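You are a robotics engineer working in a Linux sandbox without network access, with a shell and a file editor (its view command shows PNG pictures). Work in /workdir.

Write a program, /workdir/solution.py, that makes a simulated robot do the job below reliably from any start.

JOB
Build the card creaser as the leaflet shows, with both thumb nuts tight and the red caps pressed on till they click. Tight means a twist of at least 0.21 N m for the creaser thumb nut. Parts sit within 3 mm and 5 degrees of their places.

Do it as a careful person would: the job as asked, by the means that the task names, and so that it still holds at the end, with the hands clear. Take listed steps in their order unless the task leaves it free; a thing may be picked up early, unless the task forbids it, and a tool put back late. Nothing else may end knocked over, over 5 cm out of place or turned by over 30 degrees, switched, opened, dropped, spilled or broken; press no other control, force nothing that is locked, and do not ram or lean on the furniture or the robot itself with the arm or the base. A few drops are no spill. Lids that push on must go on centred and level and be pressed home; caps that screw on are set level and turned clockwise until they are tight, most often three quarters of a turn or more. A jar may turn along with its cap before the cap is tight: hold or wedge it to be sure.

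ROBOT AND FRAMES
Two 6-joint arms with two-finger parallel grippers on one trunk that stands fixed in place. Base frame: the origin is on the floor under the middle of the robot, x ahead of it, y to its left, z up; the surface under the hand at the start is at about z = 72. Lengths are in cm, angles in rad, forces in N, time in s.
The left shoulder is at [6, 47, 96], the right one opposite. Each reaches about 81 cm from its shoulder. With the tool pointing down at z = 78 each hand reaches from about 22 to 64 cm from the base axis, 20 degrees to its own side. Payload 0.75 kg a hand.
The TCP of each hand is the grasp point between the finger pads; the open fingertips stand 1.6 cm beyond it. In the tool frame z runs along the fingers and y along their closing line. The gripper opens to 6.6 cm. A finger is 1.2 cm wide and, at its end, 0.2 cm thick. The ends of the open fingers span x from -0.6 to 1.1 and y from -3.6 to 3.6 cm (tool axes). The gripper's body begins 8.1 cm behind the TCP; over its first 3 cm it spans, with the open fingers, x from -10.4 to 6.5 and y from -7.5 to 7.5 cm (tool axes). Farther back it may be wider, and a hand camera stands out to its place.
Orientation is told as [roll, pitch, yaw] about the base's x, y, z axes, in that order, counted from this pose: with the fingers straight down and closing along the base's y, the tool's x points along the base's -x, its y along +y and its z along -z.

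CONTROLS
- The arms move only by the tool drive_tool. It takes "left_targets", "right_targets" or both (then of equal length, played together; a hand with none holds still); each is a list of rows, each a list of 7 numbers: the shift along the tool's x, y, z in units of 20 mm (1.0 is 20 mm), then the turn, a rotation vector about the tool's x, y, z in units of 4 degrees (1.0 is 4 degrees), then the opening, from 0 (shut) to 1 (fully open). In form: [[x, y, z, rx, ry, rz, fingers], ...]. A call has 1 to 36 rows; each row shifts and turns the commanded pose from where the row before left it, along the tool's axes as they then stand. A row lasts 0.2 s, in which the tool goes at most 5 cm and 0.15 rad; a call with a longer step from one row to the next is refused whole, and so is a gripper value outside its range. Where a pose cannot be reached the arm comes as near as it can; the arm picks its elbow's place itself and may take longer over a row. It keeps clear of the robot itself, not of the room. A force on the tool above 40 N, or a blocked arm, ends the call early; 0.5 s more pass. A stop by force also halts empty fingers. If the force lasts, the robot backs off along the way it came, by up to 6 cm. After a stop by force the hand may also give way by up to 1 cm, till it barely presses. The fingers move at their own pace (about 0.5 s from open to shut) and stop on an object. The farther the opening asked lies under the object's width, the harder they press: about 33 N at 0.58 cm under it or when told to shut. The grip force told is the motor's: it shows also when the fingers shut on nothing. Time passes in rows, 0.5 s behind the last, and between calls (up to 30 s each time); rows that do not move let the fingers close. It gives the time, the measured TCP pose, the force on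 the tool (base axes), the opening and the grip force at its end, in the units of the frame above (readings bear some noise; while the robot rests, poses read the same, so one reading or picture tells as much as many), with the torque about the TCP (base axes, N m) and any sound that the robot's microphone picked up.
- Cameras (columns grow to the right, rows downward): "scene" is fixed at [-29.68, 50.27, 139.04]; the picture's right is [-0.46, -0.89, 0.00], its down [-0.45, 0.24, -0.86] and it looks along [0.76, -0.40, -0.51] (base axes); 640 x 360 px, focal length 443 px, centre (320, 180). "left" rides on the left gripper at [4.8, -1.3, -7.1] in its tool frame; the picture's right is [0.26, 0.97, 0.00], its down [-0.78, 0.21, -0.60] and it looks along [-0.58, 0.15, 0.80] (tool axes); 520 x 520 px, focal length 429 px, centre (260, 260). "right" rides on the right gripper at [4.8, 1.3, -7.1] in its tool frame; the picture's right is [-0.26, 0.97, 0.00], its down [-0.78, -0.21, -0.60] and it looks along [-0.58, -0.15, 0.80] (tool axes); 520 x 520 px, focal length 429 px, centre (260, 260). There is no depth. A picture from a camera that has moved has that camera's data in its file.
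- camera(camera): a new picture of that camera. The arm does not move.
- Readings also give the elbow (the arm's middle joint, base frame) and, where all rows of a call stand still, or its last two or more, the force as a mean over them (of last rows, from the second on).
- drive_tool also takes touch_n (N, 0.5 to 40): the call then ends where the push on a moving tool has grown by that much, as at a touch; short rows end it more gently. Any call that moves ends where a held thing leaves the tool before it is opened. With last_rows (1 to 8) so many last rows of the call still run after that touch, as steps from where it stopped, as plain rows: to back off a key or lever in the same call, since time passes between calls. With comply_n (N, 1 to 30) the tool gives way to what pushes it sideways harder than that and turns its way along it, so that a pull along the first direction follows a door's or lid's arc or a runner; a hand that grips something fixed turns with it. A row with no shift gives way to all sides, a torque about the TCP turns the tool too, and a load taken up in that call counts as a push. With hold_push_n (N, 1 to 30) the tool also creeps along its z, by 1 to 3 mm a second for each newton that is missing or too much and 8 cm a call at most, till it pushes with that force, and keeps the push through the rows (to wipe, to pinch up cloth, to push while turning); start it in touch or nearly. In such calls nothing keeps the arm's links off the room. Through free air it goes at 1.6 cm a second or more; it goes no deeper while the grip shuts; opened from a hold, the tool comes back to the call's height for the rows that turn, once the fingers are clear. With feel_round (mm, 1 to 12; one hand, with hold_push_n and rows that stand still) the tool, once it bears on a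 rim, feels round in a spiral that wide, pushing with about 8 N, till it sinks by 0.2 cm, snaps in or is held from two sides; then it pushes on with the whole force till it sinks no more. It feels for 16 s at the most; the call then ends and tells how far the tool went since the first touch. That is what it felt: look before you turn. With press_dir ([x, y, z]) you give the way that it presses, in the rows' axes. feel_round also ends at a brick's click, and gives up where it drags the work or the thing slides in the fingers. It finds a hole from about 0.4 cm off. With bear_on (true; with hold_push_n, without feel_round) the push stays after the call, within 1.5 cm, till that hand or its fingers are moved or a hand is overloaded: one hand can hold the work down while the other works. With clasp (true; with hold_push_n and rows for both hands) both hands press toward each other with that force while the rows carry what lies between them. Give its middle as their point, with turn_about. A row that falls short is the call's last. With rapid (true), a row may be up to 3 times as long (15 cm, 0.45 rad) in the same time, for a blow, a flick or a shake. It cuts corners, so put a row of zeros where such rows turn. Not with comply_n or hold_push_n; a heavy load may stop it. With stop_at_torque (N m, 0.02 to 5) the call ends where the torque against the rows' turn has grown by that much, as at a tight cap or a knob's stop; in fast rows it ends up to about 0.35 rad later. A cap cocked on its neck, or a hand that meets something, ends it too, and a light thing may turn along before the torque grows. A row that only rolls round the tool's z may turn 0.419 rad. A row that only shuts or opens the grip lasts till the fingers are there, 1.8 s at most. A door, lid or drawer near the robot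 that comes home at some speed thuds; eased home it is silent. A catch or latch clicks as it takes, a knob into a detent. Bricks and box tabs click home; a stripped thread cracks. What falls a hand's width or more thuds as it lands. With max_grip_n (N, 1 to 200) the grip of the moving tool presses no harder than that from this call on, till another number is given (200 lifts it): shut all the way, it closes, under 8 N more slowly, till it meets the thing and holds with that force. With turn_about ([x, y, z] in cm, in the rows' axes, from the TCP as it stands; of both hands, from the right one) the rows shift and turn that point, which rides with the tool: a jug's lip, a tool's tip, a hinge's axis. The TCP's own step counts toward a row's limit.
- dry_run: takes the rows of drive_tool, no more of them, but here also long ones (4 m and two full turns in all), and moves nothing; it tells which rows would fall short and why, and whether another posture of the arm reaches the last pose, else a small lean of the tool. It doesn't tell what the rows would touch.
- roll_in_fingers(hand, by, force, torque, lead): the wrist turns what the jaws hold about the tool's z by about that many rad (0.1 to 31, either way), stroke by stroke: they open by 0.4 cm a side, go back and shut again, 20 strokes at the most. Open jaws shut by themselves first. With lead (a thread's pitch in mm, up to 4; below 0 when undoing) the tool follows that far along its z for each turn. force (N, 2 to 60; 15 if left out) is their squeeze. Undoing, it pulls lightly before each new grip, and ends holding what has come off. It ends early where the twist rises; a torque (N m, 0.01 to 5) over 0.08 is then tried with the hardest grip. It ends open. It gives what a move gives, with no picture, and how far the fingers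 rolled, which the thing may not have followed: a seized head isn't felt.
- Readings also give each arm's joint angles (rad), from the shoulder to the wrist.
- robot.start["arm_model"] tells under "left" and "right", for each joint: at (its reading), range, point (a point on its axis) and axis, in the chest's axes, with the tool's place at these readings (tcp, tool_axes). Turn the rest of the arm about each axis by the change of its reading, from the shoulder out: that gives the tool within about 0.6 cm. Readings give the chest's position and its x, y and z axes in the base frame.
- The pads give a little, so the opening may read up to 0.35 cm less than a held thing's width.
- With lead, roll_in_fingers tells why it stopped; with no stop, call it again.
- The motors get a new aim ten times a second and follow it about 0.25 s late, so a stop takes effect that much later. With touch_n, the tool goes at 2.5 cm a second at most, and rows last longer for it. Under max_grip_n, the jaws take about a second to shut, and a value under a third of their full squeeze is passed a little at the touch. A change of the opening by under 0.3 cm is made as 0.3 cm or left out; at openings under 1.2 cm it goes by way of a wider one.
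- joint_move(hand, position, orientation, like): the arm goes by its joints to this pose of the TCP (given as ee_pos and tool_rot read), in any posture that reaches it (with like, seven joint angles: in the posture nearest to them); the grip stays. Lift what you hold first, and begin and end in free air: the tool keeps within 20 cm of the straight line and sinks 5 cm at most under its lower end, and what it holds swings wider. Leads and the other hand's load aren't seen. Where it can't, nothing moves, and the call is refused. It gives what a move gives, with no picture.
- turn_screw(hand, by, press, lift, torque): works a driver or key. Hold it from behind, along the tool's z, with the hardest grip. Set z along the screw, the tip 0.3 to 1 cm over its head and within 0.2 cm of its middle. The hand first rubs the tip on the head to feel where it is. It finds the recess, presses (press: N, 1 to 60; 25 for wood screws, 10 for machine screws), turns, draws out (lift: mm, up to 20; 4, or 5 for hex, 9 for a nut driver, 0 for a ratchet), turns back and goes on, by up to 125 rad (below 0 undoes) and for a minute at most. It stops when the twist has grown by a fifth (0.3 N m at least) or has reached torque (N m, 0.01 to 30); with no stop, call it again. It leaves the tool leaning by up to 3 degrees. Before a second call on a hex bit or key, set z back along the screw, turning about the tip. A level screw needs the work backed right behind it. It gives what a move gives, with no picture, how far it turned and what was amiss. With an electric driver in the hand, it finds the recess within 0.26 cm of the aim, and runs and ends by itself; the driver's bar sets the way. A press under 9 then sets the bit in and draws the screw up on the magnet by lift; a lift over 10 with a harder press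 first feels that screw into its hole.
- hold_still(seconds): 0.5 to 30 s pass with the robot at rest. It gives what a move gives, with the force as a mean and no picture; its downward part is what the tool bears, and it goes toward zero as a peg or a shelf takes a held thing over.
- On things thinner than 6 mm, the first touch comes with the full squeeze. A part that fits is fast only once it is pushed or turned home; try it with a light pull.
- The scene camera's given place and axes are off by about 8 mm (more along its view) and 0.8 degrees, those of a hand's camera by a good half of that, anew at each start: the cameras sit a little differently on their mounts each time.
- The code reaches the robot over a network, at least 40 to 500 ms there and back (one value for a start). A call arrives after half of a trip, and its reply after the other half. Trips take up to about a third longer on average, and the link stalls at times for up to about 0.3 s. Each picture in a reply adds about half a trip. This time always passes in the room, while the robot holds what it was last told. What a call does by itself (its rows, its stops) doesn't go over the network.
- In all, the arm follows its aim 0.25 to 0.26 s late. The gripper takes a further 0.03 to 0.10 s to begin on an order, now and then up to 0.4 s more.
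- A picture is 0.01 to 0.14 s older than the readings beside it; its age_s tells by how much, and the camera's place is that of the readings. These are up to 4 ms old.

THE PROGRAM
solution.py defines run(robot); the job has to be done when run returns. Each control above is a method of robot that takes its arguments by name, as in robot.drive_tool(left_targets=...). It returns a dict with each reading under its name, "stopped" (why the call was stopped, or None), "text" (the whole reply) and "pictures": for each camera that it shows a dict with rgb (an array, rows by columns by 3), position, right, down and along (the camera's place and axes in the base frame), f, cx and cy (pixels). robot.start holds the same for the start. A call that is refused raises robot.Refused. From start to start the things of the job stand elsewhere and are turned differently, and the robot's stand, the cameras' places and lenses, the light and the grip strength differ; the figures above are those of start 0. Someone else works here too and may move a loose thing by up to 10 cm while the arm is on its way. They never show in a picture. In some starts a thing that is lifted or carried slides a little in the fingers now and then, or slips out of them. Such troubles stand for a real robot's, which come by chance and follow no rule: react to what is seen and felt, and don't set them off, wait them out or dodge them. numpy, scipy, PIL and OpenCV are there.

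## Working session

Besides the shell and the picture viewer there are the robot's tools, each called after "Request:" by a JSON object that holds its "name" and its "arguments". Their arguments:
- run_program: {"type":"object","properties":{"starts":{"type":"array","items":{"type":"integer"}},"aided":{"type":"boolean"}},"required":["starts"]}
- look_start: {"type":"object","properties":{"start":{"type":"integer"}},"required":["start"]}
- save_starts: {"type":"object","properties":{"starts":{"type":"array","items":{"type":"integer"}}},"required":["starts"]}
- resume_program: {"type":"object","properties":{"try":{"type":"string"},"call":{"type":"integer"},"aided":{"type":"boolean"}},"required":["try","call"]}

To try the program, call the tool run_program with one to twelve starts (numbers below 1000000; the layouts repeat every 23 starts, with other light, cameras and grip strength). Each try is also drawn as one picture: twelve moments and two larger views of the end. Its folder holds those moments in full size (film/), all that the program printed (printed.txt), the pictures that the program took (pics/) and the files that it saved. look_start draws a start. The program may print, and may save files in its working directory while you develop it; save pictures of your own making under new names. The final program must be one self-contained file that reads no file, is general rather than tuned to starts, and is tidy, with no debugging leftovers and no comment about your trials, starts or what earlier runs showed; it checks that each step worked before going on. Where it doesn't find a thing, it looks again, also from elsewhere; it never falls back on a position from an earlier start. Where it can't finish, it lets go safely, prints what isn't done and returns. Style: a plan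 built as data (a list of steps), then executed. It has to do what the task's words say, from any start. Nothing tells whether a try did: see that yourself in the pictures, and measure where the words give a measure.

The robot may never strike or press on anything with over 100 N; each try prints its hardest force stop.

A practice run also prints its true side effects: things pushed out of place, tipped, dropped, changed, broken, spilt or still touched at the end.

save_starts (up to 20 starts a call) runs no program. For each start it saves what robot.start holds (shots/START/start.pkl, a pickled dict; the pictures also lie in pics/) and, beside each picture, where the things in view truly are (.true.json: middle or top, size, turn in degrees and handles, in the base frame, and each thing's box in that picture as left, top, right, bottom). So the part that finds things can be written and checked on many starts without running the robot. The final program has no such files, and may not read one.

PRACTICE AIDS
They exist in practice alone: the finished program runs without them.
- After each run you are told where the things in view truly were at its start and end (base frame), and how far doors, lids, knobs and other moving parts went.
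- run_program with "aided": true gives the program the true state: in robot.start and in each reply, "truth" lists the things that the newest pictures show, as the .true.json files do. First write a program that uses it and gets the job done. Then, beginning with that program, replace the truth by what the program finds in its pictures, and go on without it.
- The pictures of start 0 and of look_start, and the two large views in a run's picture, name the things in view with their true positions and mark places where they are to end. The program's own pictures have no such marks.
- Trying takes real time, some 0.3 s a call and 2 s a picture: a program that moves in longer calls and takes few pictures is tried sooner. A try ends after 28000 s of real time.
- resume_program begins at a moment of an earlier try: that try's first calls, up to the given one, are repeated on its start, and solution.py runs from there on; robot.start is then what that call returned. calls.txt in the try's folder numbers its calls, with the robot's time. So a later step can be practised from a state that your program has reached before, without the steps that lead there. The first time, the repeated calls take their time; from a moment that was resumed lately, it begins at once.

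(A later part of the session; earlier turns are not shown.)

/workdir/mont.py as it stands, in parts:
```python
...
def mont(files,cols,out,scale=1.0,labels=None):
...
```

```bash
cd /workdir; sed -n 390,630p solution.py; sed -n 1351,1485p solution.py
```

```text
                   (-7.8, 0, 2.6, 0.7, 3.6))
GRIPPER_BLOCKS = (((-2.6, -7.5, -10.2), (2.6, 7.5, -7.8)), ((-10.4, -2.3, -13.5), (-5.0, 2.3, -9.3)),
                  ((2.6, -2.2, -9.5), (6.4, 2.2, -7.1)), ((-5.0, -2.5, -20.0), (3.0, 2.5, -10.2)))


@dataclass(eq=False)
class Thing:
    shape: Shape
    pose: np.ndarray


def finger_section(gap, side, z, middle, half, inner, outer):
    return [(middle + way * half, side * (gap / 2 + y), z) for way in (-1, 1) for y in (inner, outer)]


def finger_corners(gap, side, sections=2):
    """The corners of a finger in the tool frame: four at its tip, then four at each section further back."""
    return np.array([corner for section in FINGER_SECTIONS[:sections] for corner in finger_section(gap, side, *section)])


def face_points(low, high, spacing):
    grid = np.array(list(itertools.product(*(np.linspace(a, b, int((b - a) / spacing) + 2) for a, b in zip(low, high)))))
    return grid[(np.isclose(grid, low) | np.isclose(grid, high)).any(1)]


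@functools.cache
def gripper_balls(gap):
    """Balls (x, y, z, radius) that cover the gripper's surface, in the tool frame."""
    balls, sections = [], np.array(FINGER_SECTIONS[::-1])
    for z, side in itertools.product((1.6, 1.2, 0.7, 0.1, -0.6, -1.4, -2.2, -3.1, -4, -4.8, -5.6, -6.6), (1, -1)):
        corners = np.array(finger_section(gap, side, *(np.interp(z, sections[:, 0], c) for c in sections.T)))
        rim = np.unique(face_points(corners.min(0), corners.max(0), 0.9), axis=0)
        balls.append(np.c_[rim, np.full(len(rim), 0.05 * (1.6 - z))])
    for low, high in GRIPPER_BLOCKS:
        faces = face_points(low, high, 1.3 if high[2] > -8 else 2.2)
        balls.append(np.c_[faces, np.full(len(faces), 0.6 if high[2] > -8 else 1.0)])
    return np.vstack(balls)


def part_balls(kind, in_hand):
    """Points on the outside of a held part, as balls in the tool frame."""
    points = face_points(-kind.shape.half, kind.shape.half, 0.8)
    if kind.shape.turned:
        points[:, :2] *= np.minimum(kind.width / 2 / np.maximum(np.linalg.norm(points[:, :2], axis=1, keepdims=True), 1e-6), 1)
    return np.c_[apply(in_hand, points), np.zeros(len(points))]


def clearance(tools, balls, things, most=3.0):
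    """For each tool pose, how far the balls stay from the table and the things; no more than most is told."""
    points = balls[:, :3] @ np.swapaxes(tools[:, :3, :3], 1, 2) + tools[:, None, :3, 3]
    room = np.minimum(points[..., 2] - TABLE_Z - balls[:, 3], most)
    radii, lowest, highest = np.broadcast_to(balls[:, 3], room.shape), points.min(1), points.max(1)
    for thing in things:
        corners = apply(thing.pose, thing.shape.corners)
        low, high = corners.min(0) - most, corners.max(0) + most
        rows = np.flatnonzero(((highest > low) & (lowest < high)).all(1))
        row, ball = np.nonzero(((points[rows] > low) & (points[rows] < high)).all(-1))
        near = rows[row], ball
        room[near] = np.minimum(room[near], thing.shape.distance(apply(inverse(thing.pose), points[near])) - radii[near])
    return room.min(1)


def facing(heading, tilt):
    """Tool rotations with the fingers tilted from straight down toward a heading, and closing level across it."""
    return about(2, heading) @ about(1, np.negative(tilt)) @ FINGERS_DOWN


def free_path(links, start, goal, balls, things):
    """The lowest smooth arc between two postures that stays clear, or None."""
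    ends = links.tool(np.array([start, goal]))
    count = int(np.clip(2 * norm(difference(*ends) * (1, 1, 1, 8, 8, 8)), 20, 90))
    t, end_room = np.linspace(0, 1, count)[:, None], clearance(ends, balls, things)
    blend = np.hstack([(1 - t) ** 3, 3 * t * (1 - t) ** 2, 3 * t * t * (1 - t), t ** 3])
    detours = [[0 * Z] + [by * way for by in (5, 11, 18, 27) for way in (Z, -end[:3, 2])] for end in ends]
    detours = sorted(itertools.product(*detours), key=lambda lifts: norm(lifts[0]) + norm(lifts[1]))
    for margin, lifts in itertools.product((2.6, 1.2, 0.5), detours):
        vias = links.joints(shifted(ends, np.array(lifts)), least_bend=links.LOW[2])
        path = blend @ np.array([start, *np.clip(vias, links.LOW, links.HIGH), goal])
        tools = links.tool(path)
        way = np.r_[0, np.cumsum(np.linalg.norm(np.diff(tools[:, :3, 3], axis=0), axis=1))]
        near_ends = np.minimum(end_room[0] + 0.07 * margin * way, end_room[1] + 0.07 * margin * (way[-1] - way)) - 0.3
        if (clearance(tools, balls, things) > np.minimum(near_ends, margin)).all():
            return path
    return None


# ---------------------------------------------------------------- driving an arm

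ROW_SHIFT, ROW_TURN, CALL_ROWS = 2.0, np.radians(4), 36


def picture_pose(picture):
    axes = np.array([picture["right"], picture["down"], picture["along"]]).T
    return pose(picture["position"], Rotation.from_matrix(axes).as_matrix())


def between(start, end, count):
    """Evenly spaced poses on the straight way from start to end."""
    change, shares = difference(end, start), np.linspace(0, 1, count)[:, None]
    return pose(start[:3, 3] + shares * change[:3], turn(shares * change[3:]) @ start[:3, :3])


def steps_of(poses):
    """Shift and turn from each pose to the next, in the axes of the former."""
    steps = inverse(poses[:-1]) @ poses[1:]
    return steps[:, :3, 3], rotvec(steps[:, :3, :3])


class Arm:
    """One arm, worked in true joints: the motors' readings plus an offset that calibration finds.

    A soft joint stays behind its command by its sag, and by its play against the way it last moved;
    at rest it slowly creeps out of that play. Commands lead the wanted joints by as much.
    """
    CREEP_SECONDS = 40
    FINE_JOINTS = [1, 3, 4, 5]
    STIFFNESS = np.array([250, 250, 250, 75, 75, 30])

    def __init__(self, robot, hand):
        self.robot, self.hand = robot, hand
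        self.links = Links(robot.start["arm_model"][hand], robot.start["chest position"])
        self.offset, self.sag, self.lead = np.zeros((3, 6))
        self.reply, self.opening, self.touching, self.snapped = robot.start, OPEN_GAP, False, False
        self.held, self.in_hand = None, None
        self.wait(1.5)
        self.command = self.read
        self.given_mount = inverse(self.tool) @ picture_pose(robot.camera(camera=hand)["pictures"][hand])
        self.mount = self.given_mount

    def note(self, reply):
        self.lead = self.lead * np.exp((self.reply["clock"] - reply["clock"]) / self.CREEP_SECONDS)
        self.reply = reply
        self.read = self.links.from_readings(reply[self.hand + "_joint angles"], reply[self.hand + "_ee_pos"])
        self.gap = reply[self.hand + "_finger_gap"]
        self.force, self.twist = np.array(reply[self.hand + "_contact_force"]), reply[self.hand + "_torque"][2]
        self.snapped |= "snap" in str(reply.get("heard")) or "click" in str(reply.get("heard"))
        if self.held is not None:
            self.held.pose = self.tool @ self.in_hand

    @property
    def joints(self):
        return self.read + self.offset

    @property
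    def tool(self):
        return self.links.tool(self.joints)

    @property
    def play(self):
        reach = norm((self.tool[:3, 3] - self.links.shoulder)[:2])
        return np.array([3.0, 0.23 * reach, 6.0, 2.2, 2.6, 2.5]) * 1e-3

    @property
    def balls(self):
        """Balls round the gripper and what it holds."""
        balls = gripper_balls(round(max(self.gap, self.opening), 1))
        return balls if self.held is None else np.vstack([balls, part_balls(self.held.kind, self.in_hand)])

    def wait(self, seconds):
        self.note(self.robot.hold_still(seconds=seconds))

    def send(self, commands, **options):
        """Plays one row for each commanded posture."""
        shifts, turns = steps_of(self.links.tool(np.vstack([self.command, commands])))
        rows = np.c_[shifts / ROW_SHIFT, turns / ROW_TURN, np.full(len(shifts), np.clip(self.opening / OPEN_GAP, 0, 1))]
        try:
            self.note(self.robot.drive_tool(**{self.hand + "_targets": rows.tolist()}, **options))
        except self.robot.Refused as refusal:
            raise Setback(f"the robot refused a move ({refusal})") from refusal
        cut_short = bool(self.reply["stopped"]) or any("out of reach" in key for key in self.reply)
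        self.command, self.lead = (self.read, np.zeros(6)) if cut_short else (commands[-1], self.lead)
        if self.held is not None and self.gap < 0.15:
            lost, self.held = self.held, None
            lost.score, self.opening = 0, min(lost.kind.width + 0.8, OPEN_GAP)
            raise Setback(f"the {lost.kind.name} isn't in the fingers")
        if cut_short and not options:
            raise Setback(f"the {self.hand} arm was stopped on its way")

    def follow(self, path, speed, **options):
        """Moves through postures, the first being the present one, easing in and out at up to speed cm a row."""
        if not self.touching:
            self.sag = self.command - (path[0] - self.offset) - self.lead * self.play
        leads = np.array(list(itertools.accumulate(
            np.diff(path, axis=0), lambda lead, step: np.clip(lead + step / 1e-3, -1, 1), initial=self.lead)))
        commands = np.vstack([self.command, path - self.offset + self.sag + leads * self.play])
        shifts, turns = steps_of(self.links.tool(commands))
        way = np.r_[0, np.cumsum(np.maximum(np.linalg.norm(shifts, axis=1), 27 * np.linalg.norm(turns, axis=1)) + 1e-9)]
        count = int(1.6 * way[-1] / speed) + 2
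        calls = -(-count // (CALL_ROWS - 1))
        ease = (1 - np.cos(np.linspace(0, np.pi, -(-count // calls) + 1))) / 2
        for call in range(calls):
            marks = (call + np.r_[ease[1:], 1]) / calls * way[-1]
            self.send(np.stack([np.interp(marks, way, column) for column in commands.T], 1), **options)
            if self.reply["stopped"]:
                return
        self.lead = leads[-1]

    def glide(self, goal, speed=0.8):
        """Moves the tool straight to a pose. A turn too small to be made reliably is left out."""
        start = self.tool
        if norm(difference(goal, start)[3:]) < 0.009:
            start = pose(start[:3, 3], goal[:3, :3])
        self.follow(self.links.joints(between(start, goal, 25)), speed)

    def nudge(self, goal, speed=0.3):
        """A short move to a pose's place and heading by the shoulder's lift and the wrist, which is steadier than by all joints."""
        change, wanted = np.zeros(6), [0, 1, 2, 5]
        change[self.FINE_JOINTS] = np.linalg.solve(self.links.jacobian(self.joints)[np.ix_(wanted, self.FINE_JOINTS)],
                                                   difference(goal, self.tool)[wanted])
        self.follow(np.linspace(self.joints, self.joints + change, 8), speed)

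    def settle(self, goal, sideways, upward, heading=0.03, tries=4):
        """Brings the tool to a pose, to within so much."""
        for _ in range(tries):
            miss = difference(goal, self.tool)
            if norm(miss[:2]) > 0.4 or abs(miss[2]) > 1 or norm(miss[3:5]) > 0.025:
                self.glide(goal, 0.5)
            elif norm(miss[:2]) > sideways or abs(miss[2]) > upward or abs(miss[5]) > heading:
                self.nudge(goal)

    def press(self, newtons, sway=0.0):
        """Leans straight down by so much more, each joint giving way under its own share of the load.

        With sway it then leans that hard to all sides in turn, twice round, to work loose what sticks.
        """
        forces = np.linspace(0 * Z, -newtons * Z, int(abs(newtons) / 1.5) + 3)[1:]
        round_trip = forces[-1] + sway * np.tile(circle(0, 1, 0.75)[0], (2 * bool(sway), 1))
        forces = np.vstack([forces, round_trip, forces[-1], forces[-1]])
        self.send(self.command + forces @ self.links.jacobian(self.joints)[:3] / 100 / self.STIFFNESS)

    def set_fingers(self, opening):
        self.opening = opening
        self.send(np.tile(self.command, (2, 1)))

    def look(self):
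        self.wait(0.5)
        return View(self.robot.camera(camera=self.hand)["pictures"][self.hand], self)


# ---------------------------------------------------------------- pictures

class Bench:
    """The two arms, and what they know of the things before them."""

    def __init__(self, robot):
        self.arms = {hand: Arm(robot, hand) for hand in HANDS}
        self.fixed, self.parts, self.board, self.creaser = [Thing(ANYTHING, pose())], [], None, None
        self.base, self.sightings, self.parked, self.busy_arm = None, [], set(), None

    def things(self, *but):
        return [thing for thing in self.fixed + self.parts if thing not in but]

    @property
    def ground(self):
        return [self.board, Thing(BASE, self.creaser.pose)]

    def nearest_arm(self, point):
        return min(self.arms.values(), key=lambda arm: norm(point - arm.links.shoulder))

    def travel(self, arm, goal, speed=3.0):
        """Takes an arm to a posture through free air, with the other one out of its way."""
        for other in self.arms.values():
            if other is not arm:
                self.park(other)
        self.parked.discard(arm)
        self.busy_arm = arm
        self.swing(arm, goal, speed)

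    def swing(self, arm, goal, speed):
        path = free_path(arm.links, arm.joints, goal, arm.balls, self.things(arm.held))
        if path is None:
            raise Setback(f"the {arm.hand} arm found no free way")
        arm.follow(path, speed)

    def park(self, arm):
        if arm not in self.parked:
            side = np.sign(arm.links.shoulder[1])
            self.swing(arm, arm.links.joints(pose(arm.links.shoulder + (23, -3 * side, 8), facing(-0.2 * side, 0))), 3.5)
            self.parked.add(arm)

    def viewpoint(self, arm, target, swing, tilt, distance):
        """The posture, as near as can be to the wanted one, whose camera has the target unhidden in the picture's clear part.

        swing is the heading counted from the way that the arm reaches.
        """
        swings, tilts, distances = (a.ravel() for a in np.meshgrid(
            swing + np.radians(np.arange(-90, 91, 15)), np.radians(np.arange(-40, 41, 10)), distance * np.array([1, 1.2, 1.45])))
        reach = target - arm.links.shoulder
        rotations = facing(np.arctan2(reach[1], reach[0]) + swings, tilts)
        aim = arm.mount[:3, 3] + distances[:, None] * (arm.mount[:3, :3] @ unit(AIM_PIXEL))
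        tools = pose(target - (rotations @ aim[..., None])[..., 0], rotations)
        joints = arm.links.joints(tools)
        cost = 0.3 * arm.links.strain(joints) + (swings - swing) ** 2 + 3 * (tilts - tilt) ** 2 + 3 * np.log(distances / distance)
        for thing, point in itertools.product(self.fixed, circle(target + 0.3 * Z, 0.9, 1)[0]):
            if thing is not self.creaser:
                back = inverse(thing.pose)
                cost += 0.5 * thing.shape.hides(apply(back, (tools @ arm.mount)[:, :3, 3]), apply(back, point))
        for k in np.argsort(cost)[:np.isfinite(cost).sum()]:
            if clearance(tools[k:k + 1], arm.balls, self.things(arm.held))[0] > 2.5:
                return joints[k]
        raise Setback(f"the {arm.hand} arm can't get a look at {np.round(target)}")

    def look_at(self, arm, target, swing, tilt, distance, opening=OPEN_GAP):
        if arm.held is None:
            arm.opening = opening
        self.travel(arm, self.viewpoint(arm, np.asarray(target, float), np.radians(swing), np.radians(tilt), distance))
        return arm.look()

    def views_of(self, targets, swings, tilt, distance):
        """Pictures of each target from each side that the nearest arm can get to."""
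        views = []
        for target, swing in itertools.product(targets, swings):
            with contextlib.suppress(Setback):
                views.append(self.look_at(self.nearest_arm(target), target, swing, tilt, distance))
        return views

    def sight(self, view):
        """Adds a picture to the calibration if it shows the base."""
        if self.base is None:
            guesses = base_guesses(view, np.radians(np.arange(0, 360, 10)))[:6]
        else:
            guesses = [self.base, *base_guesses(view, heading_of(self.base) + np.array([-0.1, 0, 0.1]))[:2]]
        seen = sight_base(view, guesses)
        if seen is not None:
            self.sightings.append((view, inverse(view.camera) @ seen))
            self.recalibrate(seen if self.base is None else self.base)

    def recalibrate(self, base, finger_reaches=()):
        self.base, misses = calibrate(list(self.arms.values()), self.sightings, base, finger_reaches)
        if misses.max() > 3 and len(misses) > 4:
            del self.sightings[misses.argmax()]
            self.recalibrate(self.base, finger_reaches)

    def survey(self):
        """Finds the base, calibrates each arm on it and takes pictures of all of the board."""
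        arms, views = {side: self.arms[hand] for side, hand in ((-1, "right"), (1, "left"))}, []
        for side, x, y in itertools.product(arms, (43, 55, 32), (0, 18, -12, 35)):
            if self.base is None:
                self.sight(self.look_at(arms[side], (x, side * y, PLATE_Z), 0, -20, 42))
        if self.base is None:
            raise Setback("the creaser's base is nowhere to be seen")
        for side, arm in arms.items():
            for look in CALIBRATION_LOOKS:
                views.append(self.look_at(arm, apply(self.base, BASE_MIDDLE + 2 * Z), *look))
                self.sight(views[-1])
            for x, y in ((-7, 14), (12, 12), (12, 34), (-7, 36)):
                views.append(self.look_at(arm, apply(self.base, np.array([x, side * y, -1.6])), 0, -20, 36))
        self.recalibrate(self.base, (10, 7, 5, 3, 2, 1.5))
        plate = apply(self.base, face_points((-6, -8, 0), (2, 8, 0), 1))
        for view in views:
            view.refresh()
        for arm in self.arms.values():
            arm.grey = np.median(np.vstack([view.pick(view.image, view.project(plate))[view.shows(plate)]
                                            for view in views if view.arm is arm]), 0)
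        return views

    def furnish(self, views):
        """Sets up what stands fixed, with the rack and the parts in it."""
        low, high = self.base[:2, 3] + WORK_AREA
        self.board, self.creaser = Thing(BOARD, self.base), Thing(BASE, self.base)
        rack = find_rack(views, low, high, self.ground)
        if rack is None:
            rack = find_rack(self.views_of(apply(self.base, BOARD_SPOTS), (-50, 50), -15, 34), low, high, self.ground)
        if rack is None:
            raise Setback("the rack with the axles is nowhere to be seen")
        self.fixed = [self.board, self.creaser, Thing(RACK, rack), Thing(BACKDROP, self.base), Thing(PLATFORM, pose())]
        self.parts = [Part(AXLE, rack @ pose(place)) for place in AXLES_IN_RACK] + [Part(GUIDE, rack @ pose(GUIDE_IN_RACK))]


# ---------------------------------------------------------------- taking parts and putting them down

FINE = (6, 4, 3, 2, 1.5, 1, 1)
EASY, AWKWARD, DETOUR = 3.3, 3.0, 2.0
BEARS_DOWN = 7.0
```

```bash
cd /workdir; awk '$2>1880 && $2<2262' runs/046_start136/calls.txt | awk '{printf "%s %s %s | ", $1,$2,substr($4,1,5); if (NR%8==0) print ""}'; echo; ls runs/046_start136/pics | sed -n '1,6p;300,306p'
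```

```text
739 1880.4 drive | 740 1881.7 hold_ | 741 1882.0 camer | 742 1886.1 drive | 743 1889.3 drive | 744 1892.5 drive | 745 1894.9 drive | 746 1896.8 drive | 
747 1898.2 drive | 748 1900.3 drive | 749 1901.9 drive | 750 1904.0 drive | 751 1905.4 drive | 752 1906.8 drive | 753 1910.6 drive | 754 1913.3 drive | 
755 1914.6 hold_ | 756 1914.9 camer | 757 1919.8 drive | 758 1921.1 hold_ | 759 1921.4 camer | 760 1923.9 drive | 761 1925.2 hold_ | 762 1925.5 camer | 
763 1928.8 drive | 764 1931.0 drive | 765 1932.7 drive | 766 1934.9 drive | 767 1937.5 drive | 768 1939.0 drive | 769 1942.8 drive | 770 1944.1 hold_ | 
771 1944.4 camer | 772 1949.4 drive | 773 1950.7 hold_ | 774 1951.0 camer | 775 1955.8 drive | 776 1957.2 hold_ | 777 1957.5 camer | 778 1961.7 drive | 
779 1964.0 drive | 780 1966.2 drive | 781 1968.4 drive | 782 1970.4 drive | 783 1972.3 drive | 784 1974.5 drive | 785 1978.9 drive | 786 1981.0 drive | 
787 1986.1 drive | 788 1987.9 drive | 789 1989.9 drive | 790 1995.2 drive | 791 1997.2 drive | 792 1999.6 drive | 793 2005.2 drive | 794 2007.7 drive | 
795 2013.0 drive | 796 2017.3 drive | 797 2018.6 hold_ | 798 2018.9 camer | 799 2023.9 drive | 800 2025.2 hold_ | 801 2025.5 camer | 802 2033.1 drive | 
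803 2034.4 hold_ | 804 2034.7 camer | 805 2037.8 drive | 806 2039.2 hold_ | 807 2039.5 camer | 808 2043.3 drive | 809 2044.6 hold_ | 810 2045.0 camer | 
811 2048.8 drive | 812 2050.1 hold_ | 813 2050.4 camer | 814 2081.1 drive | 815 2082.4 hold_ | 816 2082.8 camer | 817 2090.0 drive | 818 2091.3 hold_ | 
819 2091.6 camer | 820 2101.7 drive | 821 2103.0 hold_ | 822 2103.3 camer | 823 2106.9 drive | 824 2108.3 hold_ | 825 2108.6 camer | 826 2112.6 drive | 
827 2117.6 drive | 828 2118.9 hold_ | 829 2119.3 camer | 830 2122.9 drive | 831 2124.2 hold_ | 832 2124.6 camer | 833 2127.3 drive | 834 2131.0 drive | 
835 2132.3 hold_ | 836 2132.7 camer | 837 2136.4 drive | 838 2137.8 hold_ | 839 2138.1 camer | 840 2142.9 drive | 841 2148.2 drive | 842 2149.5 hold_ | 
843 2149.8 camer | 844 2153.4 drive | 845 2154.8 hold_ | 846 2155.1 camer | 847 2173.9 drive | 848 2177.8 drive | 849 2179.1 hold_ | 850 2179.4 camer | 
851 2186.0 drive | 852 2187.3 hold_ | 853 2187.7 camer | 854 2192.7 drive | 855 2194.0 hold_ | 856 2194.3 camer | 857 2200.9 drive | 858 2202.3 hold_ | 
859 2202.6 camer | 860 2207.8 drive | 861 2213.8 drive | 862 2215.2 hold_ | 863 2215.5 camer | 864 2222.1 drive | 865 2223.5 hold_ | 866 2223.8 camer | 
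867 2229.0 drive | 868 2230.3 hold_ | 869 2230.7 camer | 870 2237.3 drive | 871 2238.6 hold_ | 872 2238.9 camer | 873 2242.1 drive | 874 2246.4 drive | 
875 2247.7 hold_ | 876 2248.0 camer | 877 2254.6 drive | 878 2256.0 hold_ | 879 2256.3 camer | 880 2261.9 drive | 
000_left.json
000_left.png
000_right.json
000_right.png
000_scene.json
000_scene.png
1393_right.png
1396_right.json
1396_right.png
1400_left.json
1400_left.png
1403_left.json
1403_left.png
```

```bash
cd /workdir; ls runs/046_start136/pics/*.png | sed 's/.*\///;s/\.png//' | sort -n | awk -F_ '$1>=735 && $1<=990' | tr '\n' ' '; cat mont.py; cat build.py
```

```text
743_left 746_left 750_right 753_right 763_right 767_right 774_right 777_right 786_right 790_right 804_right 807_right 822_right 825_right 828_right 837_right 841_right 844_right 865_right 868_right 871_right 874_right 877_right 880_right 884_right 887_right 890_right 893_right 897_left 900_left 904_right 907_right 911_left 914_left 918_right 921_right 925_right 928_right 932_left 935_left 938_left 941_left 945_right 948_right 951_right 954_right 958_left 961_left 964_left 967_left 972_right 975_right 979_left 982_left 986_right 989_right import sys,cv2,numpy as np
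def mont(files,cols,out,scale=1.0,labels=None):
    ims=[cv2.imread(f) if isinstance(f,str) else f for f in files]
    ims=[cv2.resize(i,None,fx=scale,fy=scale,interpolation=cv2.INTER_CUBIC if scale>1 else cv2.INTER_AREA) for i in ims]
    h=max(i.shape[0] for i in ims);w=max(i.shape[1] for i in ims)
    rows=(len(ims)+cols-1)//cols
    M=np.zeros((rows*h,cols*w,3),np.uint8)
    for k,i in enumerate(ims):
        r,c=divmod(k,cols);M[r*h:r*h+i.shape[0],c*w:c*w+i.shape[1]]=i
        if labels: cv2.putText(M,str(labels[k]),(c*w+4,r*h+18),0,0.6,(0,255,255),2)
    cv2.imwrite(out,M)
"""python3 build.py            -> lib.py
python3 build.py final       -> clean solution.py
python3 build.py dev a b [ck=RUN:NAME] [set:X=1] -> solution.py with hooks + dev/a.py ... and an embedded checkpoint"""
import sys,glob,base64,re
src=''.join(open(f).read() for f in sorted(glob.glob('/workdir/src/*.py')))
open('/workdir/lib.py','w').write(src+'\n\ndef trace(*a,**k): pass\ndef checkpoint(*a): pass\n')
args=sys.argv[1:]
if args==['final']:
    open('/workdir/solution.py','w').write(''.join(l for l in src.splitlines(True) if not l.rstrip().endswith('#DEV')))
elif args:
    extra='\n\n'+open('/workdir/dev/hooks.py').read()
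    for a in args:
        if a.startswith('ck='):
            run,name=a[3:].split(':');f=glob.glob(f'/workdir/runs/{run}*/ck_{name}_*.pkl')[0]
            extra+=f'\nSAVED = {base64.b64encode(open(f,"rb").read())!r}\nFIRST_CALL = {int(f.split("_")[-1][:-4])}\n';print(f)
        elif a.startswith('set:'): extra+='\n'+a[4:]+'\n'
        elif a!='dev': extra+='\n\n'+open(f'/workdir/dev/{a}.py').read()
    open('/workdir/solution.py','w').write(src+extra)
```

```bash
cd /workdir; cat runs/046_start136/pics/822_right.json | cut -c1-400; python3 - <<'E'
import glob,re,json
from mont import mont
fs=sorted(glob.glob('runs/046_start136/pics/*_*.png'),key=lambda f:int(f.split('/')[-1].split('_')[0]))
sel=[f for f in fs if 822<=int(f.split('/')[-1].split('_')[0])<=900][:18]
mont(sel,6,'v/f136.png',0.55,[f.split('/')[-1][:-4] for f in sel])
E
```

```text
{"position": [30.7, -10.41, 104.0], "right": [-0.5643, 0.8253, -0.021], "down": [0.6456, 0.457, 0.6118], "along": [0.5145, 0.3317, -0.7907], "f": 429.0, "cx": 260.0, "cy": 260.0, "age_s": 0.02}
```

View /workdir/v/f136.png

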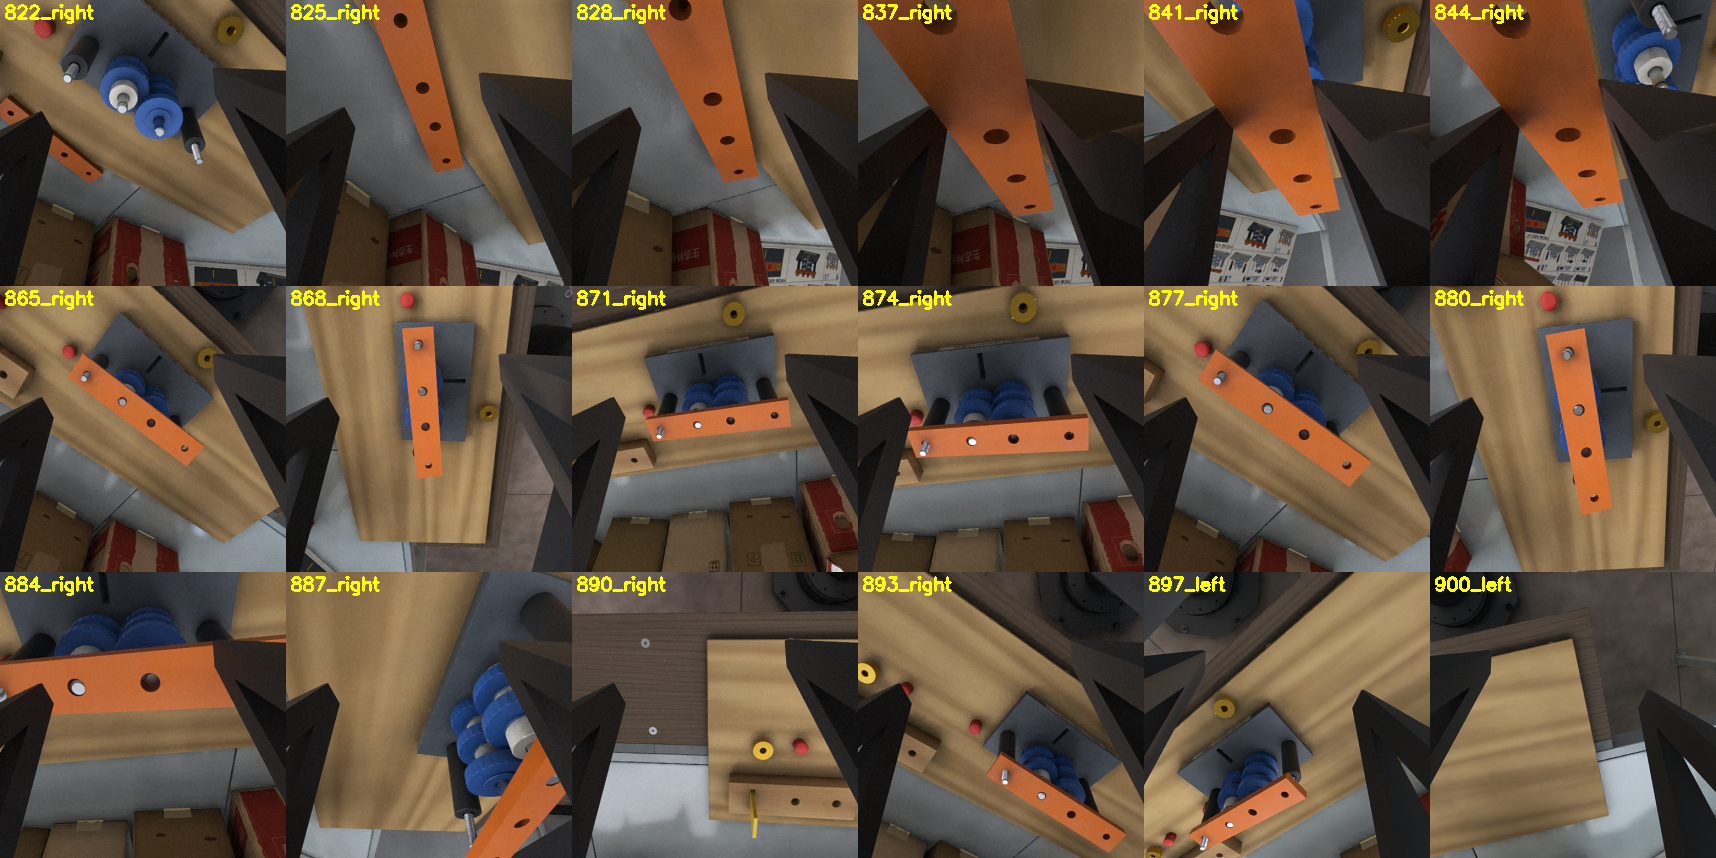

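```bash
cd /workdir; cat dev/hooks.py; ls dev; cat dev/x5.py; sed -n 240,325p solution.py; sed -n 1096,1225p solution.py
```

```text
import pickle as _pickle, time as _time, sys as _sys, io as _io, base64 as _b64, traceback as _tb
np.set_printoptions(precision=2, suppress=True, linewidth=250)
SAVED, FIRST_CALL, ROBOT = None, 0, None
def _strip(r):
    r = dict(r)
    if 'pictures' in r:
        r['pictures'] = {h: {k: v for k, v in p.items() if k != 'rgb'} for h, p in r['pictures'].items()}
    return r
class Logged:
    def __init__(s, robot):
        global ROBOT
        ROBOT = s
        s._r = robot; s.start = robot.start; s.Refused = robot.Refused; s.log = [('start', {}, _strip(robot.start))]; s.notes = []; s.lines = []; s.clock = 0
    def __getattr__(s, name):
        if name.startswith('_'): raise AttributeError(name)
        def call(**k):
            try: r = getattr(s._r, name)(**k)
            except s.Refused as e:
                s.log.append((name, k, {'refused': str(e)})); raise
            s.log.append((name, k, _strip(r))); s.clock = r.get('clock', s.clock)
            if r.get('stopped') or any('heard' in key or 'reach' in key for key in r):
                trace('!', name, r.get('stopped'), [str(r[key])[:70] for key in r if 'heard' in key or 'reach' in key])
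            return r
        return call
    def remark(s, *a): s.notes.append((len(s.log) - 1, *a))
    def save(s):
        _pickle.dump((s.log, s.notes), open('log.pkl', 'wb')); open('trace.txt', 'w').write('\n'.join(s.lines) + '\n')
def trace(*a, **k):
    ROBOT.lines.append(f'{FIRST_CALL + len(ROBOT.log) - 1} {ROBOT.clock:.0f}s ' + ' '.join(f'{x:.2f}' if isinstance(x, float) else str(x) for x in a))
    if k: ROBOT.remark(a[0], _dumps(k))
def _dumps(thing):
    names = {id(v): n for n, v in globals().items() if isinstance(v, (Kind, Shape)) or (callable(v) and getattr(v, '__module__', None) == Arm.__module__)}
    names[id(ROBOT)] = 'ROBOT'
    class P(_pickle.Pickler):
        def persistent_id(s, o):
            if isinstance(o, View): return 'None'
            return names.get(id(o))
    f = _io.BytesIO(); P(f).dump(thing); return f.getvalue()
def checkpoint(bench, name):
    open(f'ck_{name}_{FIRST_CALL + len(ROBOT.log) - 1}.pkl', 'wb').write(_dumps(bench))
def restore():
    class U(_pickle.Unpickler):
        def persistent_load(s, n): return globals().get(n)
    bench = U(_io.BytesIO(_b64.b64decode(SAVED))).load()
    bench.sightings = []
    for arm in bench.arms.values(): arm.snapped = False
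    if not hasattr(bench, 'placed'): bench.placed = None
    if not hasattr(bench, 'fitted'):
        bench.tried, bench.fitted, bench.leans = [], leaflet()[:bench.done], {1: 0 * X, -1: 0 * X}
        bench.fixed.append(Thing(PLATFORM, pose())); bench.remodel()
    return bench
ctl.py
hooks.py
survey.py
x1.py
x10.py
x11.py
x12.py
x13.py
x14.py
x15.py
x16.py
x2.py
x3.py
x4.py
x5.py
x6.py
x7.py
x8.py
x9.py
_run = run
def run(robot):
    robot = Logged(robot)
    try:
        if not SAVED: return _run(robot)
        b = restore(); steps = leaflet(); b.fitted = steps[:len(b.fitted)]
        for step in steps[len(b.fitted):STOP]:
            checkpoint(b, len(b.fitted))
            b.carry_out(step)
        checkpoint(b, len(b.fitted)); b.withdraw()
    except Setback as e:
        print('setback', e)
    except Exception:
        _tb.print_exc(limit=-3); trace(_tb.format_exc())
    finally:
        robot.save()
STOP = 99
def outline(low, high):
    corners = [(low[0], low[1], 0), (low[0], high[1], 0), (high[0], high[1], 0), (high[0], low[1], 0)]
    return list(zip(corners, corners[1:] + corners[:1]))


BASE = Shape(blocks=[((-7.18, -9.48, -1.55), (3.96, 9.48, 0))],
             turned=[(0, y, [(0.39, 0, False), (0.39, POST_TOP - 0.2, False), (0.295, POST_TOP, True)])
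                     for y in (POST_Y, -POST_Y)],
             holes=[(0, y, 0, 0.58) for y in (AXLE_Y, -AXLE_Y)],
             lines=outline(SLOT - (1.715, 0.296), SLOT + (1.715, 0.296)))
BOARD = Shape(blocks=[((-13.2, -38.0, TABLE_Z - PLATE_Z), (16.8, 38.0, BOARD_Z - PLATE_Z))])


@dataclass(eq=False)
class Kind:
    """A sort of part.

    tones: its colours, each as a middle and a spread in the logs of brightness, red/green and green/blue,
    all counted from the colour of the base
    holds: the points (x, z) at which it may be gripped, the best first; the fingers close along its y
    depth: how far the fingertips may go past a hold
    firm_depth: how far they should go for a firm grip
    rights_itself: the lean from which it settles upright when it is let go
    """
    name: str
    count: int
    shape: Shape
    tones: list
    holds: tuple = ((0, 0), (0, 0.3))
    depth: float = 1.0
    firm_depth: float = 0.5
    rights_itself: float = 0.0
    reversible: bool = True

    @property
    def width(self):
        return 2 * self.shape.half[1]

    @property
    def height(self):
        return 2 * self.shape.half[2]

    @property
    def spins(self):
        """The turns about its axis that leave it looking the same."""
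        return np.radians(np.arange(0, 360, 15 if self.shape.turned else 180))


def sharp(*profile):
    return [(r, z, True) for r, z in profile]


AXLE = Kind("axle", 2, round_shape(sharp((0.5, -5.25), (0.5, 4.56), (0.5, 4.84), (0.5, 5.05), (0.33, 5.25))),
            [((0.4, 0.12, 0.14), (0.8, 0.13, 0.14))], holds=((0, 0), (0, 2)), reversible=False)
WHEEL = Kind("wheel", 5, round_shape(sharp((1.32, -0.7), (1.32, -0.49), (2.57, -0.49), (2.57, 0.49), (1.32, 0.49),
                                           (1.32, 0.7)), 0.52),
             [((-0.1, -0.42, -0.45), (0.6, 0.17, 0.15))], rights_itself=0.55)
RING = Kind("ring", 5, round_shape(sharp((1.4, -0.66), (1.4, 0.66)), 0.52),
            [((0.72, 0.1, 0.12), (0.35, 0.06, 0.06))], rights_itself=0.7)
SLEEVE = Kind("sleeve", 2, round_shape(sharp((1.19, -3.52), (1.19, 3.52)), 0.43),
              [((-0.8, 0.05, 0.04), (0.45, 0.06, 0.07)), ((-1.15, 0.22, 0.26), (0.3, 0.09, 0.1))], holds=((0, 1.2), (0, 2.4)))
BRIDGE = Kind("bridge", 1, block_shape((9.2, 1.7, 0.49), [(-POST_Y, 0.42), (-AXLE_Y, 0.52), (AXLE_Y, 0.52), (POST_Y, 0.42)]),
              [((-0.05, 0.7, 0.78), (0.5, 0.13, 0.25))], holds=tuple((x, 0.25) for x in (0, 2, -2, 4, -4, 6, -6, 8, -8)), depth=0.5)
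CAP = Kind("cap", 2, round_shape([(r, z, False) for r, z in ((0.92, -0.9), (0.98, -0.84), (0.98, 0.63), (0.86, 0.78), (0.64, 0.9))],
                                 0.53, (0,)),
           [((-0.2, 1.25, 0.12), (0.5, 0.3, 0.16))], rights_itself=0.36, reversible=False)
NUT = Kind("nut", 2, round_shape(sharp((0.8, -0.8), (0.8, -0.3), (1.46, -0.3), (1.46, 0.8)), 0.46),
           [((-0.2, 0.36, 1.1), (0.7, 0.13, 0.3))], holds=((0, 0.2), (0, 0.45)), firm_depth=0.8, rights_itself=0.36, reversible=False)
GUIDE = Kind("guide", 1, block_shape((1.6, 0.25, 4.0)), [((0.1, 0.22, 1.2), (0.6, 0.1, 0.3))], holds=((0, 1), (0, 2.5)))
PEG = Kind("axle tip", 2, round_shape([(0.5, -1.0, False), *sharp((0.5, 0.31), (0.5, 0.59), (0.5, 0.8), (0.33, 1.0))]), [],
           holds=((0, 0),), reversible=False)
LOOSE_KINDS = (WHEEL, RING, BRIDGE, CAP, NUT, SLEEVE)

RACK_TOP = 76.0
GUIDE_IN_RACK, AXLES_IN_RACK = np.array([0, -6.5, 1.8]), np.array([(0, 6.0, 3.05), (0, 0, 3.05)])
RACK = Shape(blocks=[((-2.77, -9.9, BOARD_Z - RACK_TOP), (2.77, 8.95, 0))])
FULL_RACK = Shape(blocks=RACK.blocks + [(GUIDE_IN_RACK - GUIDE.shape.half, GUIDE_IN_RACK + GUIDE.shape.half)],
                  turned=[(x, y, [(0.5, 0, False), (0.5, z + 5.05, True)]) for x, y, z in AXLES_IN_RACK])


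# ---------------------------------------------------------------- the arm's geometry

TOOL_IN_WRIST = np.array([-Z, Y, X]).T
JOINT_AXES, MOTORS = (2, 1, 1, 0, 1, 0), [0, 1, 3, 4, 5, 6]


class Seat:
    """A place that a part is brought to from above.

    entry: how much higher than at the end it is when it meets its hole, axle or post
    fall: from how high it may be let go
    tip: how far it leans then
    work_left: the cost of the further moves that it needs from there
    """
    pose: np.ndarray
    entry: float = 0.0
    fall: float = 0.0
    tip: float = 0.0
    work_left: float = 0.0


def open_gap(kind, play=1.8):
    return round(min(kind.width + play, OPEN_GAP), 1)


def backed(tools, by):
    """Tool poses drawn back along their fingers."""
    return shifted(tools, -np.asarray(by)[..., None] * tools[..., :3, 2])


@functools.cache
def grips(kind):
    """Tool poses in a part's frame, with the fingertips just at a hold, and what speaks against each."""
    poses = np.array([pose((x, 0, z), facing(0, tilt)) @ pose(-FINGER_TIP) for x, z in kind.holds for tilt in TILTS])
    costs = np.add.outer([0] + [max(0.3, 0.15 * abs(x)) for x, _ in kind.holds[1:]], 0.3 * (TILTS < -0.1)).ravel()
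    balls = gripper_balls(open_gap(kind))
    body = balls[balls[:, 2] < -7]
    room = np.array([(kind.shape.distance(apply(backed(grip, -1), body[:, :3])) - body[:, 3]).min() for grip in poses])
    return poses[room > 0.3], costs[room > 0.3]


def posture_cost(links, *stations):
    """How awkward it is for an arm to pass through these poses; the first is the one that it works at."""
    lean, roll = np.arccos(np.clip(-stations[0][..., 2, 2], -1, 1)), np.abs(stations[0][..., 2, 1])
    strain = np.max([links.strain(links.joints(tools)) for tools in stations], 0)
    return np.where((lean < 1.15) & (roll < 0.65), strain + lean ** 2 + 3 * roll ** 2, np.inf)


def room_cost(room):
    return np.where(room > 0.12, 3 * np.maximum(0.8 - room, 0) ** 2, np.inf)


@dataclass
class Pick:
    """A way to take a part: the tool's pose, the side and the opening to come with, and which of the kind's grips results.

    frame is the part's pose, spun or flipped to suit that grip.
    """
    cost: float
    tool: np.ndarray
    frame: np.ndarray
    back: np.ndarray
    gap: float
    grip: int


def squared_up(in_hand):
    """A part's pose in the tool frame once the closing fingers have turned its sides flat against their pads."""
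    return pose(FINGER_TIP, turn_onto(in_hand[:3, 1], Y)) @ pose(-FINGER_TIP) @ in_hand


def picks_at(links, kind, place, things, play, skew):
    """The best pick for each grip, with so much play between the open fingers and the hand turned by skew."""
    poses, costs = grips(kind)
    holds = (poses @ pose(FINGER_TIP))[:, :3, 3]
    poses = pose(holds, turn(skew)) @ pose(-holds) @ poses
    frames = np.concatenate([spun(place @ side, kind.spins) for side in (pose(), FLIP)[:1 + kind.reversible]])
    tools = frames @ poses[:, None]
    cost = posture_cost(links, backed(tools, -0.5), shifted(tools, 4 * Z)) + costs[:, None]
    gap = open_gap(kind, play + 3 * norm(skew))
    balls, left = gripper_balls(gap), np.isfinite(cost)
    for depth in DEPTHS[DEPTHS <= kind.depth]:
        pads = [(backed(poses, -depth) @ pose(FINGER_TIP + (0, side * (kind.width / 2 - 0.25), -0.1)))[:, :3, 3] for side in (1, -1)]
        fits = left & (np.max([kind.shape.distance(pad) for pad in pads], 0) < -0.04)[:, None]
        fits[fits] = clearance(backed(tools[fits], -depth), balls[balls[:, 2] > 0], things, 1) > 0.12
        tools[fits], left = backed(tools[fits], -depth), left & ~fits
        cost[fits] += 3 * max(kind.firm_depth - depth, 0) ** 2
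    cost[left] = np.inf
    left = np.isfinite(cost)
    cost[left] += room_cost(clearance(tools[left], balls[balls[:, 2] <= 0], things, 1))
    ways = np.array([-tools[..., :3, 2], np.broadcast_to(Z, cost.shape + (3,))])
    cost = np.array([cost, cost + 0.6]) + 0.5 * (1.8 - play) + 4 * norm(skew)
    for by in (HOVER / 2, HOVER):
        left = np.isfinite(cost)
        cost[left] += room_cost(clearance(shifted(np.array([tools, tools])[left], by * ways[left]), balls, things, 1))
    best = [(way, grip, k) for grip in range(len(poses)) for way, k in [divmod(cost[:, grip].argmin(), len(frames))]]
    return [Pick(cost[way, grip, k], tools[grip, k], frames[k], ways[way, grip, k], gap, grip) for way, grip, k in best
            if np.isfinite(cost[way, grip, k])]


def pick_options(links, kind, place, things, thorough=True):
    """The ways to take a part from a place; narrow openings and skewed grips come in only where no easy way is."""
    skews = [way * by * X for way in (1, -1) for by in (0.2, 0.4)]
    if kind is BRIDGE:
        skews = [(roll, 0, way * by) for way in (1, -1) for by in (0.2, 0.4, 0.6) for roll in (0, 0.12, -0.12)]
    picks = []
    for tier in [[(1.8, 0 * X)], [(0.9, 0 * X)], [(0.9, skew) for skew in skews]][:3 if thorough else 1]:
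        if min([pick.cost for pick in picks], default=np.inf) > 1.8:
            picks += [pick for play, skew in tier for pick in picks_at(links, kind, place, things, play, np.array(skew))]
    return picks


def seat_options(links, kind, seat, poses, things):
    """For each grip, the cost of the best way to bring a part to a seat, that tool pose, and how far over it to let go."""
    tipped = about(1, seat.tip)
    tipped = pose((np.abs(tipped[2]) @ kind.shape.half - kind.height / 2) * Z, tipped)
    tools = spun(seat.pose, kind.spins) @ tipped @ poses[:, None]
    cost = posture_cost(links, tools, shifted(tools, (seat.entry + OVER_SEAT) * Z))
    lean, off_centre = np.arccos(np.clip(-tools[..., 2, 2], -1, 1)), np.abs((poses @ pose(FINGER_TIP))[:, :1, 3])
    cost += bool(seat.entry) * (6 * np.maximum(lean - 0.55, 0) + 3 * np.maximum(off_centre - 4.5, 0))
    balls, drop = gripper_balls(open_gap(kind, 0.8)), np.zeros(cost.shape)
    heights = np.r_[np.linspace(seat.entry + 2, 1, int(seat.entry) + 2), 0.5, 0]
    going = np.isfinite(cost)
    for height, above in zip(heights, np.r_[np.inf, heights]):
        room = np.full(cost.shape, np.inf)
        room[going] = clearance(shifted(tools[going], height * Z), balls, things, 1)
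        stopped = room < 0.12
        drop[stopped], going = above, going & ~stopped
        cost[going] += room_cost(room[going]) / len(heights) * 3
    cost = np.where(drop <= seat.fall, cost + 0.5 * drop + abs(seat.tip), np.inf)
    best = np.arange(len(poses)), cost.argmin(1)
    return cost[best], tools[best], drop[best]


def widest_stroke(links, hub, gap, things):
    """The cost and the tool poses of the best clockwise sweep of the fingertips round an upright axis through the hub.
```

```bash
cd /workdir; cat > /tmp/br.py <<'E'
import glob,sys,cv2,numpy as np
sys.path.insert(0,'/workdir')
from mont import mont
out=[]
for s in (130,138):
    fs=sorted(glob.glob(f'runs/046_start{s}/pics/*_*.png'),key=lambda f:int(f.split('/')[-1].split('_')[0]))
    share=[]
    for f in fs:
        h=cv2.cvtColor(cv2.imread(f),cv2.COLOR_BGR2HSV)
        share.append(((h[...,0]>5)&(h[...,0]<14)&(h[...,1]>150)&(h[...,2]>70)).mean())
    big=[k for k,v in enumerate(share) if v>0.13]
    print(s,[(fs[k].split('/')[-1][:-4],round(share[k],2)) for k in big])
E
python3 /tmp/br.py
```

```text
130 [('762_right', np.float64(0.13)), ('799_right', np.float64(0.23)), ('802_right', np.float64(0.21)), ('805_right', np.float64(0.22)), ('1242_right', np.float64(0.14))]
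138 [('827_right', np.float64(0.17)), ('830_right', np.float64(0.18)), ('833_right', np.float64(0.16)), ('837_right', np.float64(0.16)), ('1414_right', np.float64(0.13)), ('1430_right', np.float64(0.16))]
```

```bash
cd /workdir; python3 - <<'E'
import glob
from mont import mont
sel=[]
for s,a in ((130,755),(138,800)):
    fs=sorted(glob.glob(f'runs/046_start{s}/pics/*_*.png'),key=lambda f:int(f.split('/')[-1].split('_')[0]))
    sel+=[f for f in fs if a<=int(f.split('/')[-1].split('_')[0])][:16]
mont(sel,8,'v/f130.png',0.45,[f.split('/')[-1][:-4] for f in sel])
E
```

```text
(no output)
```

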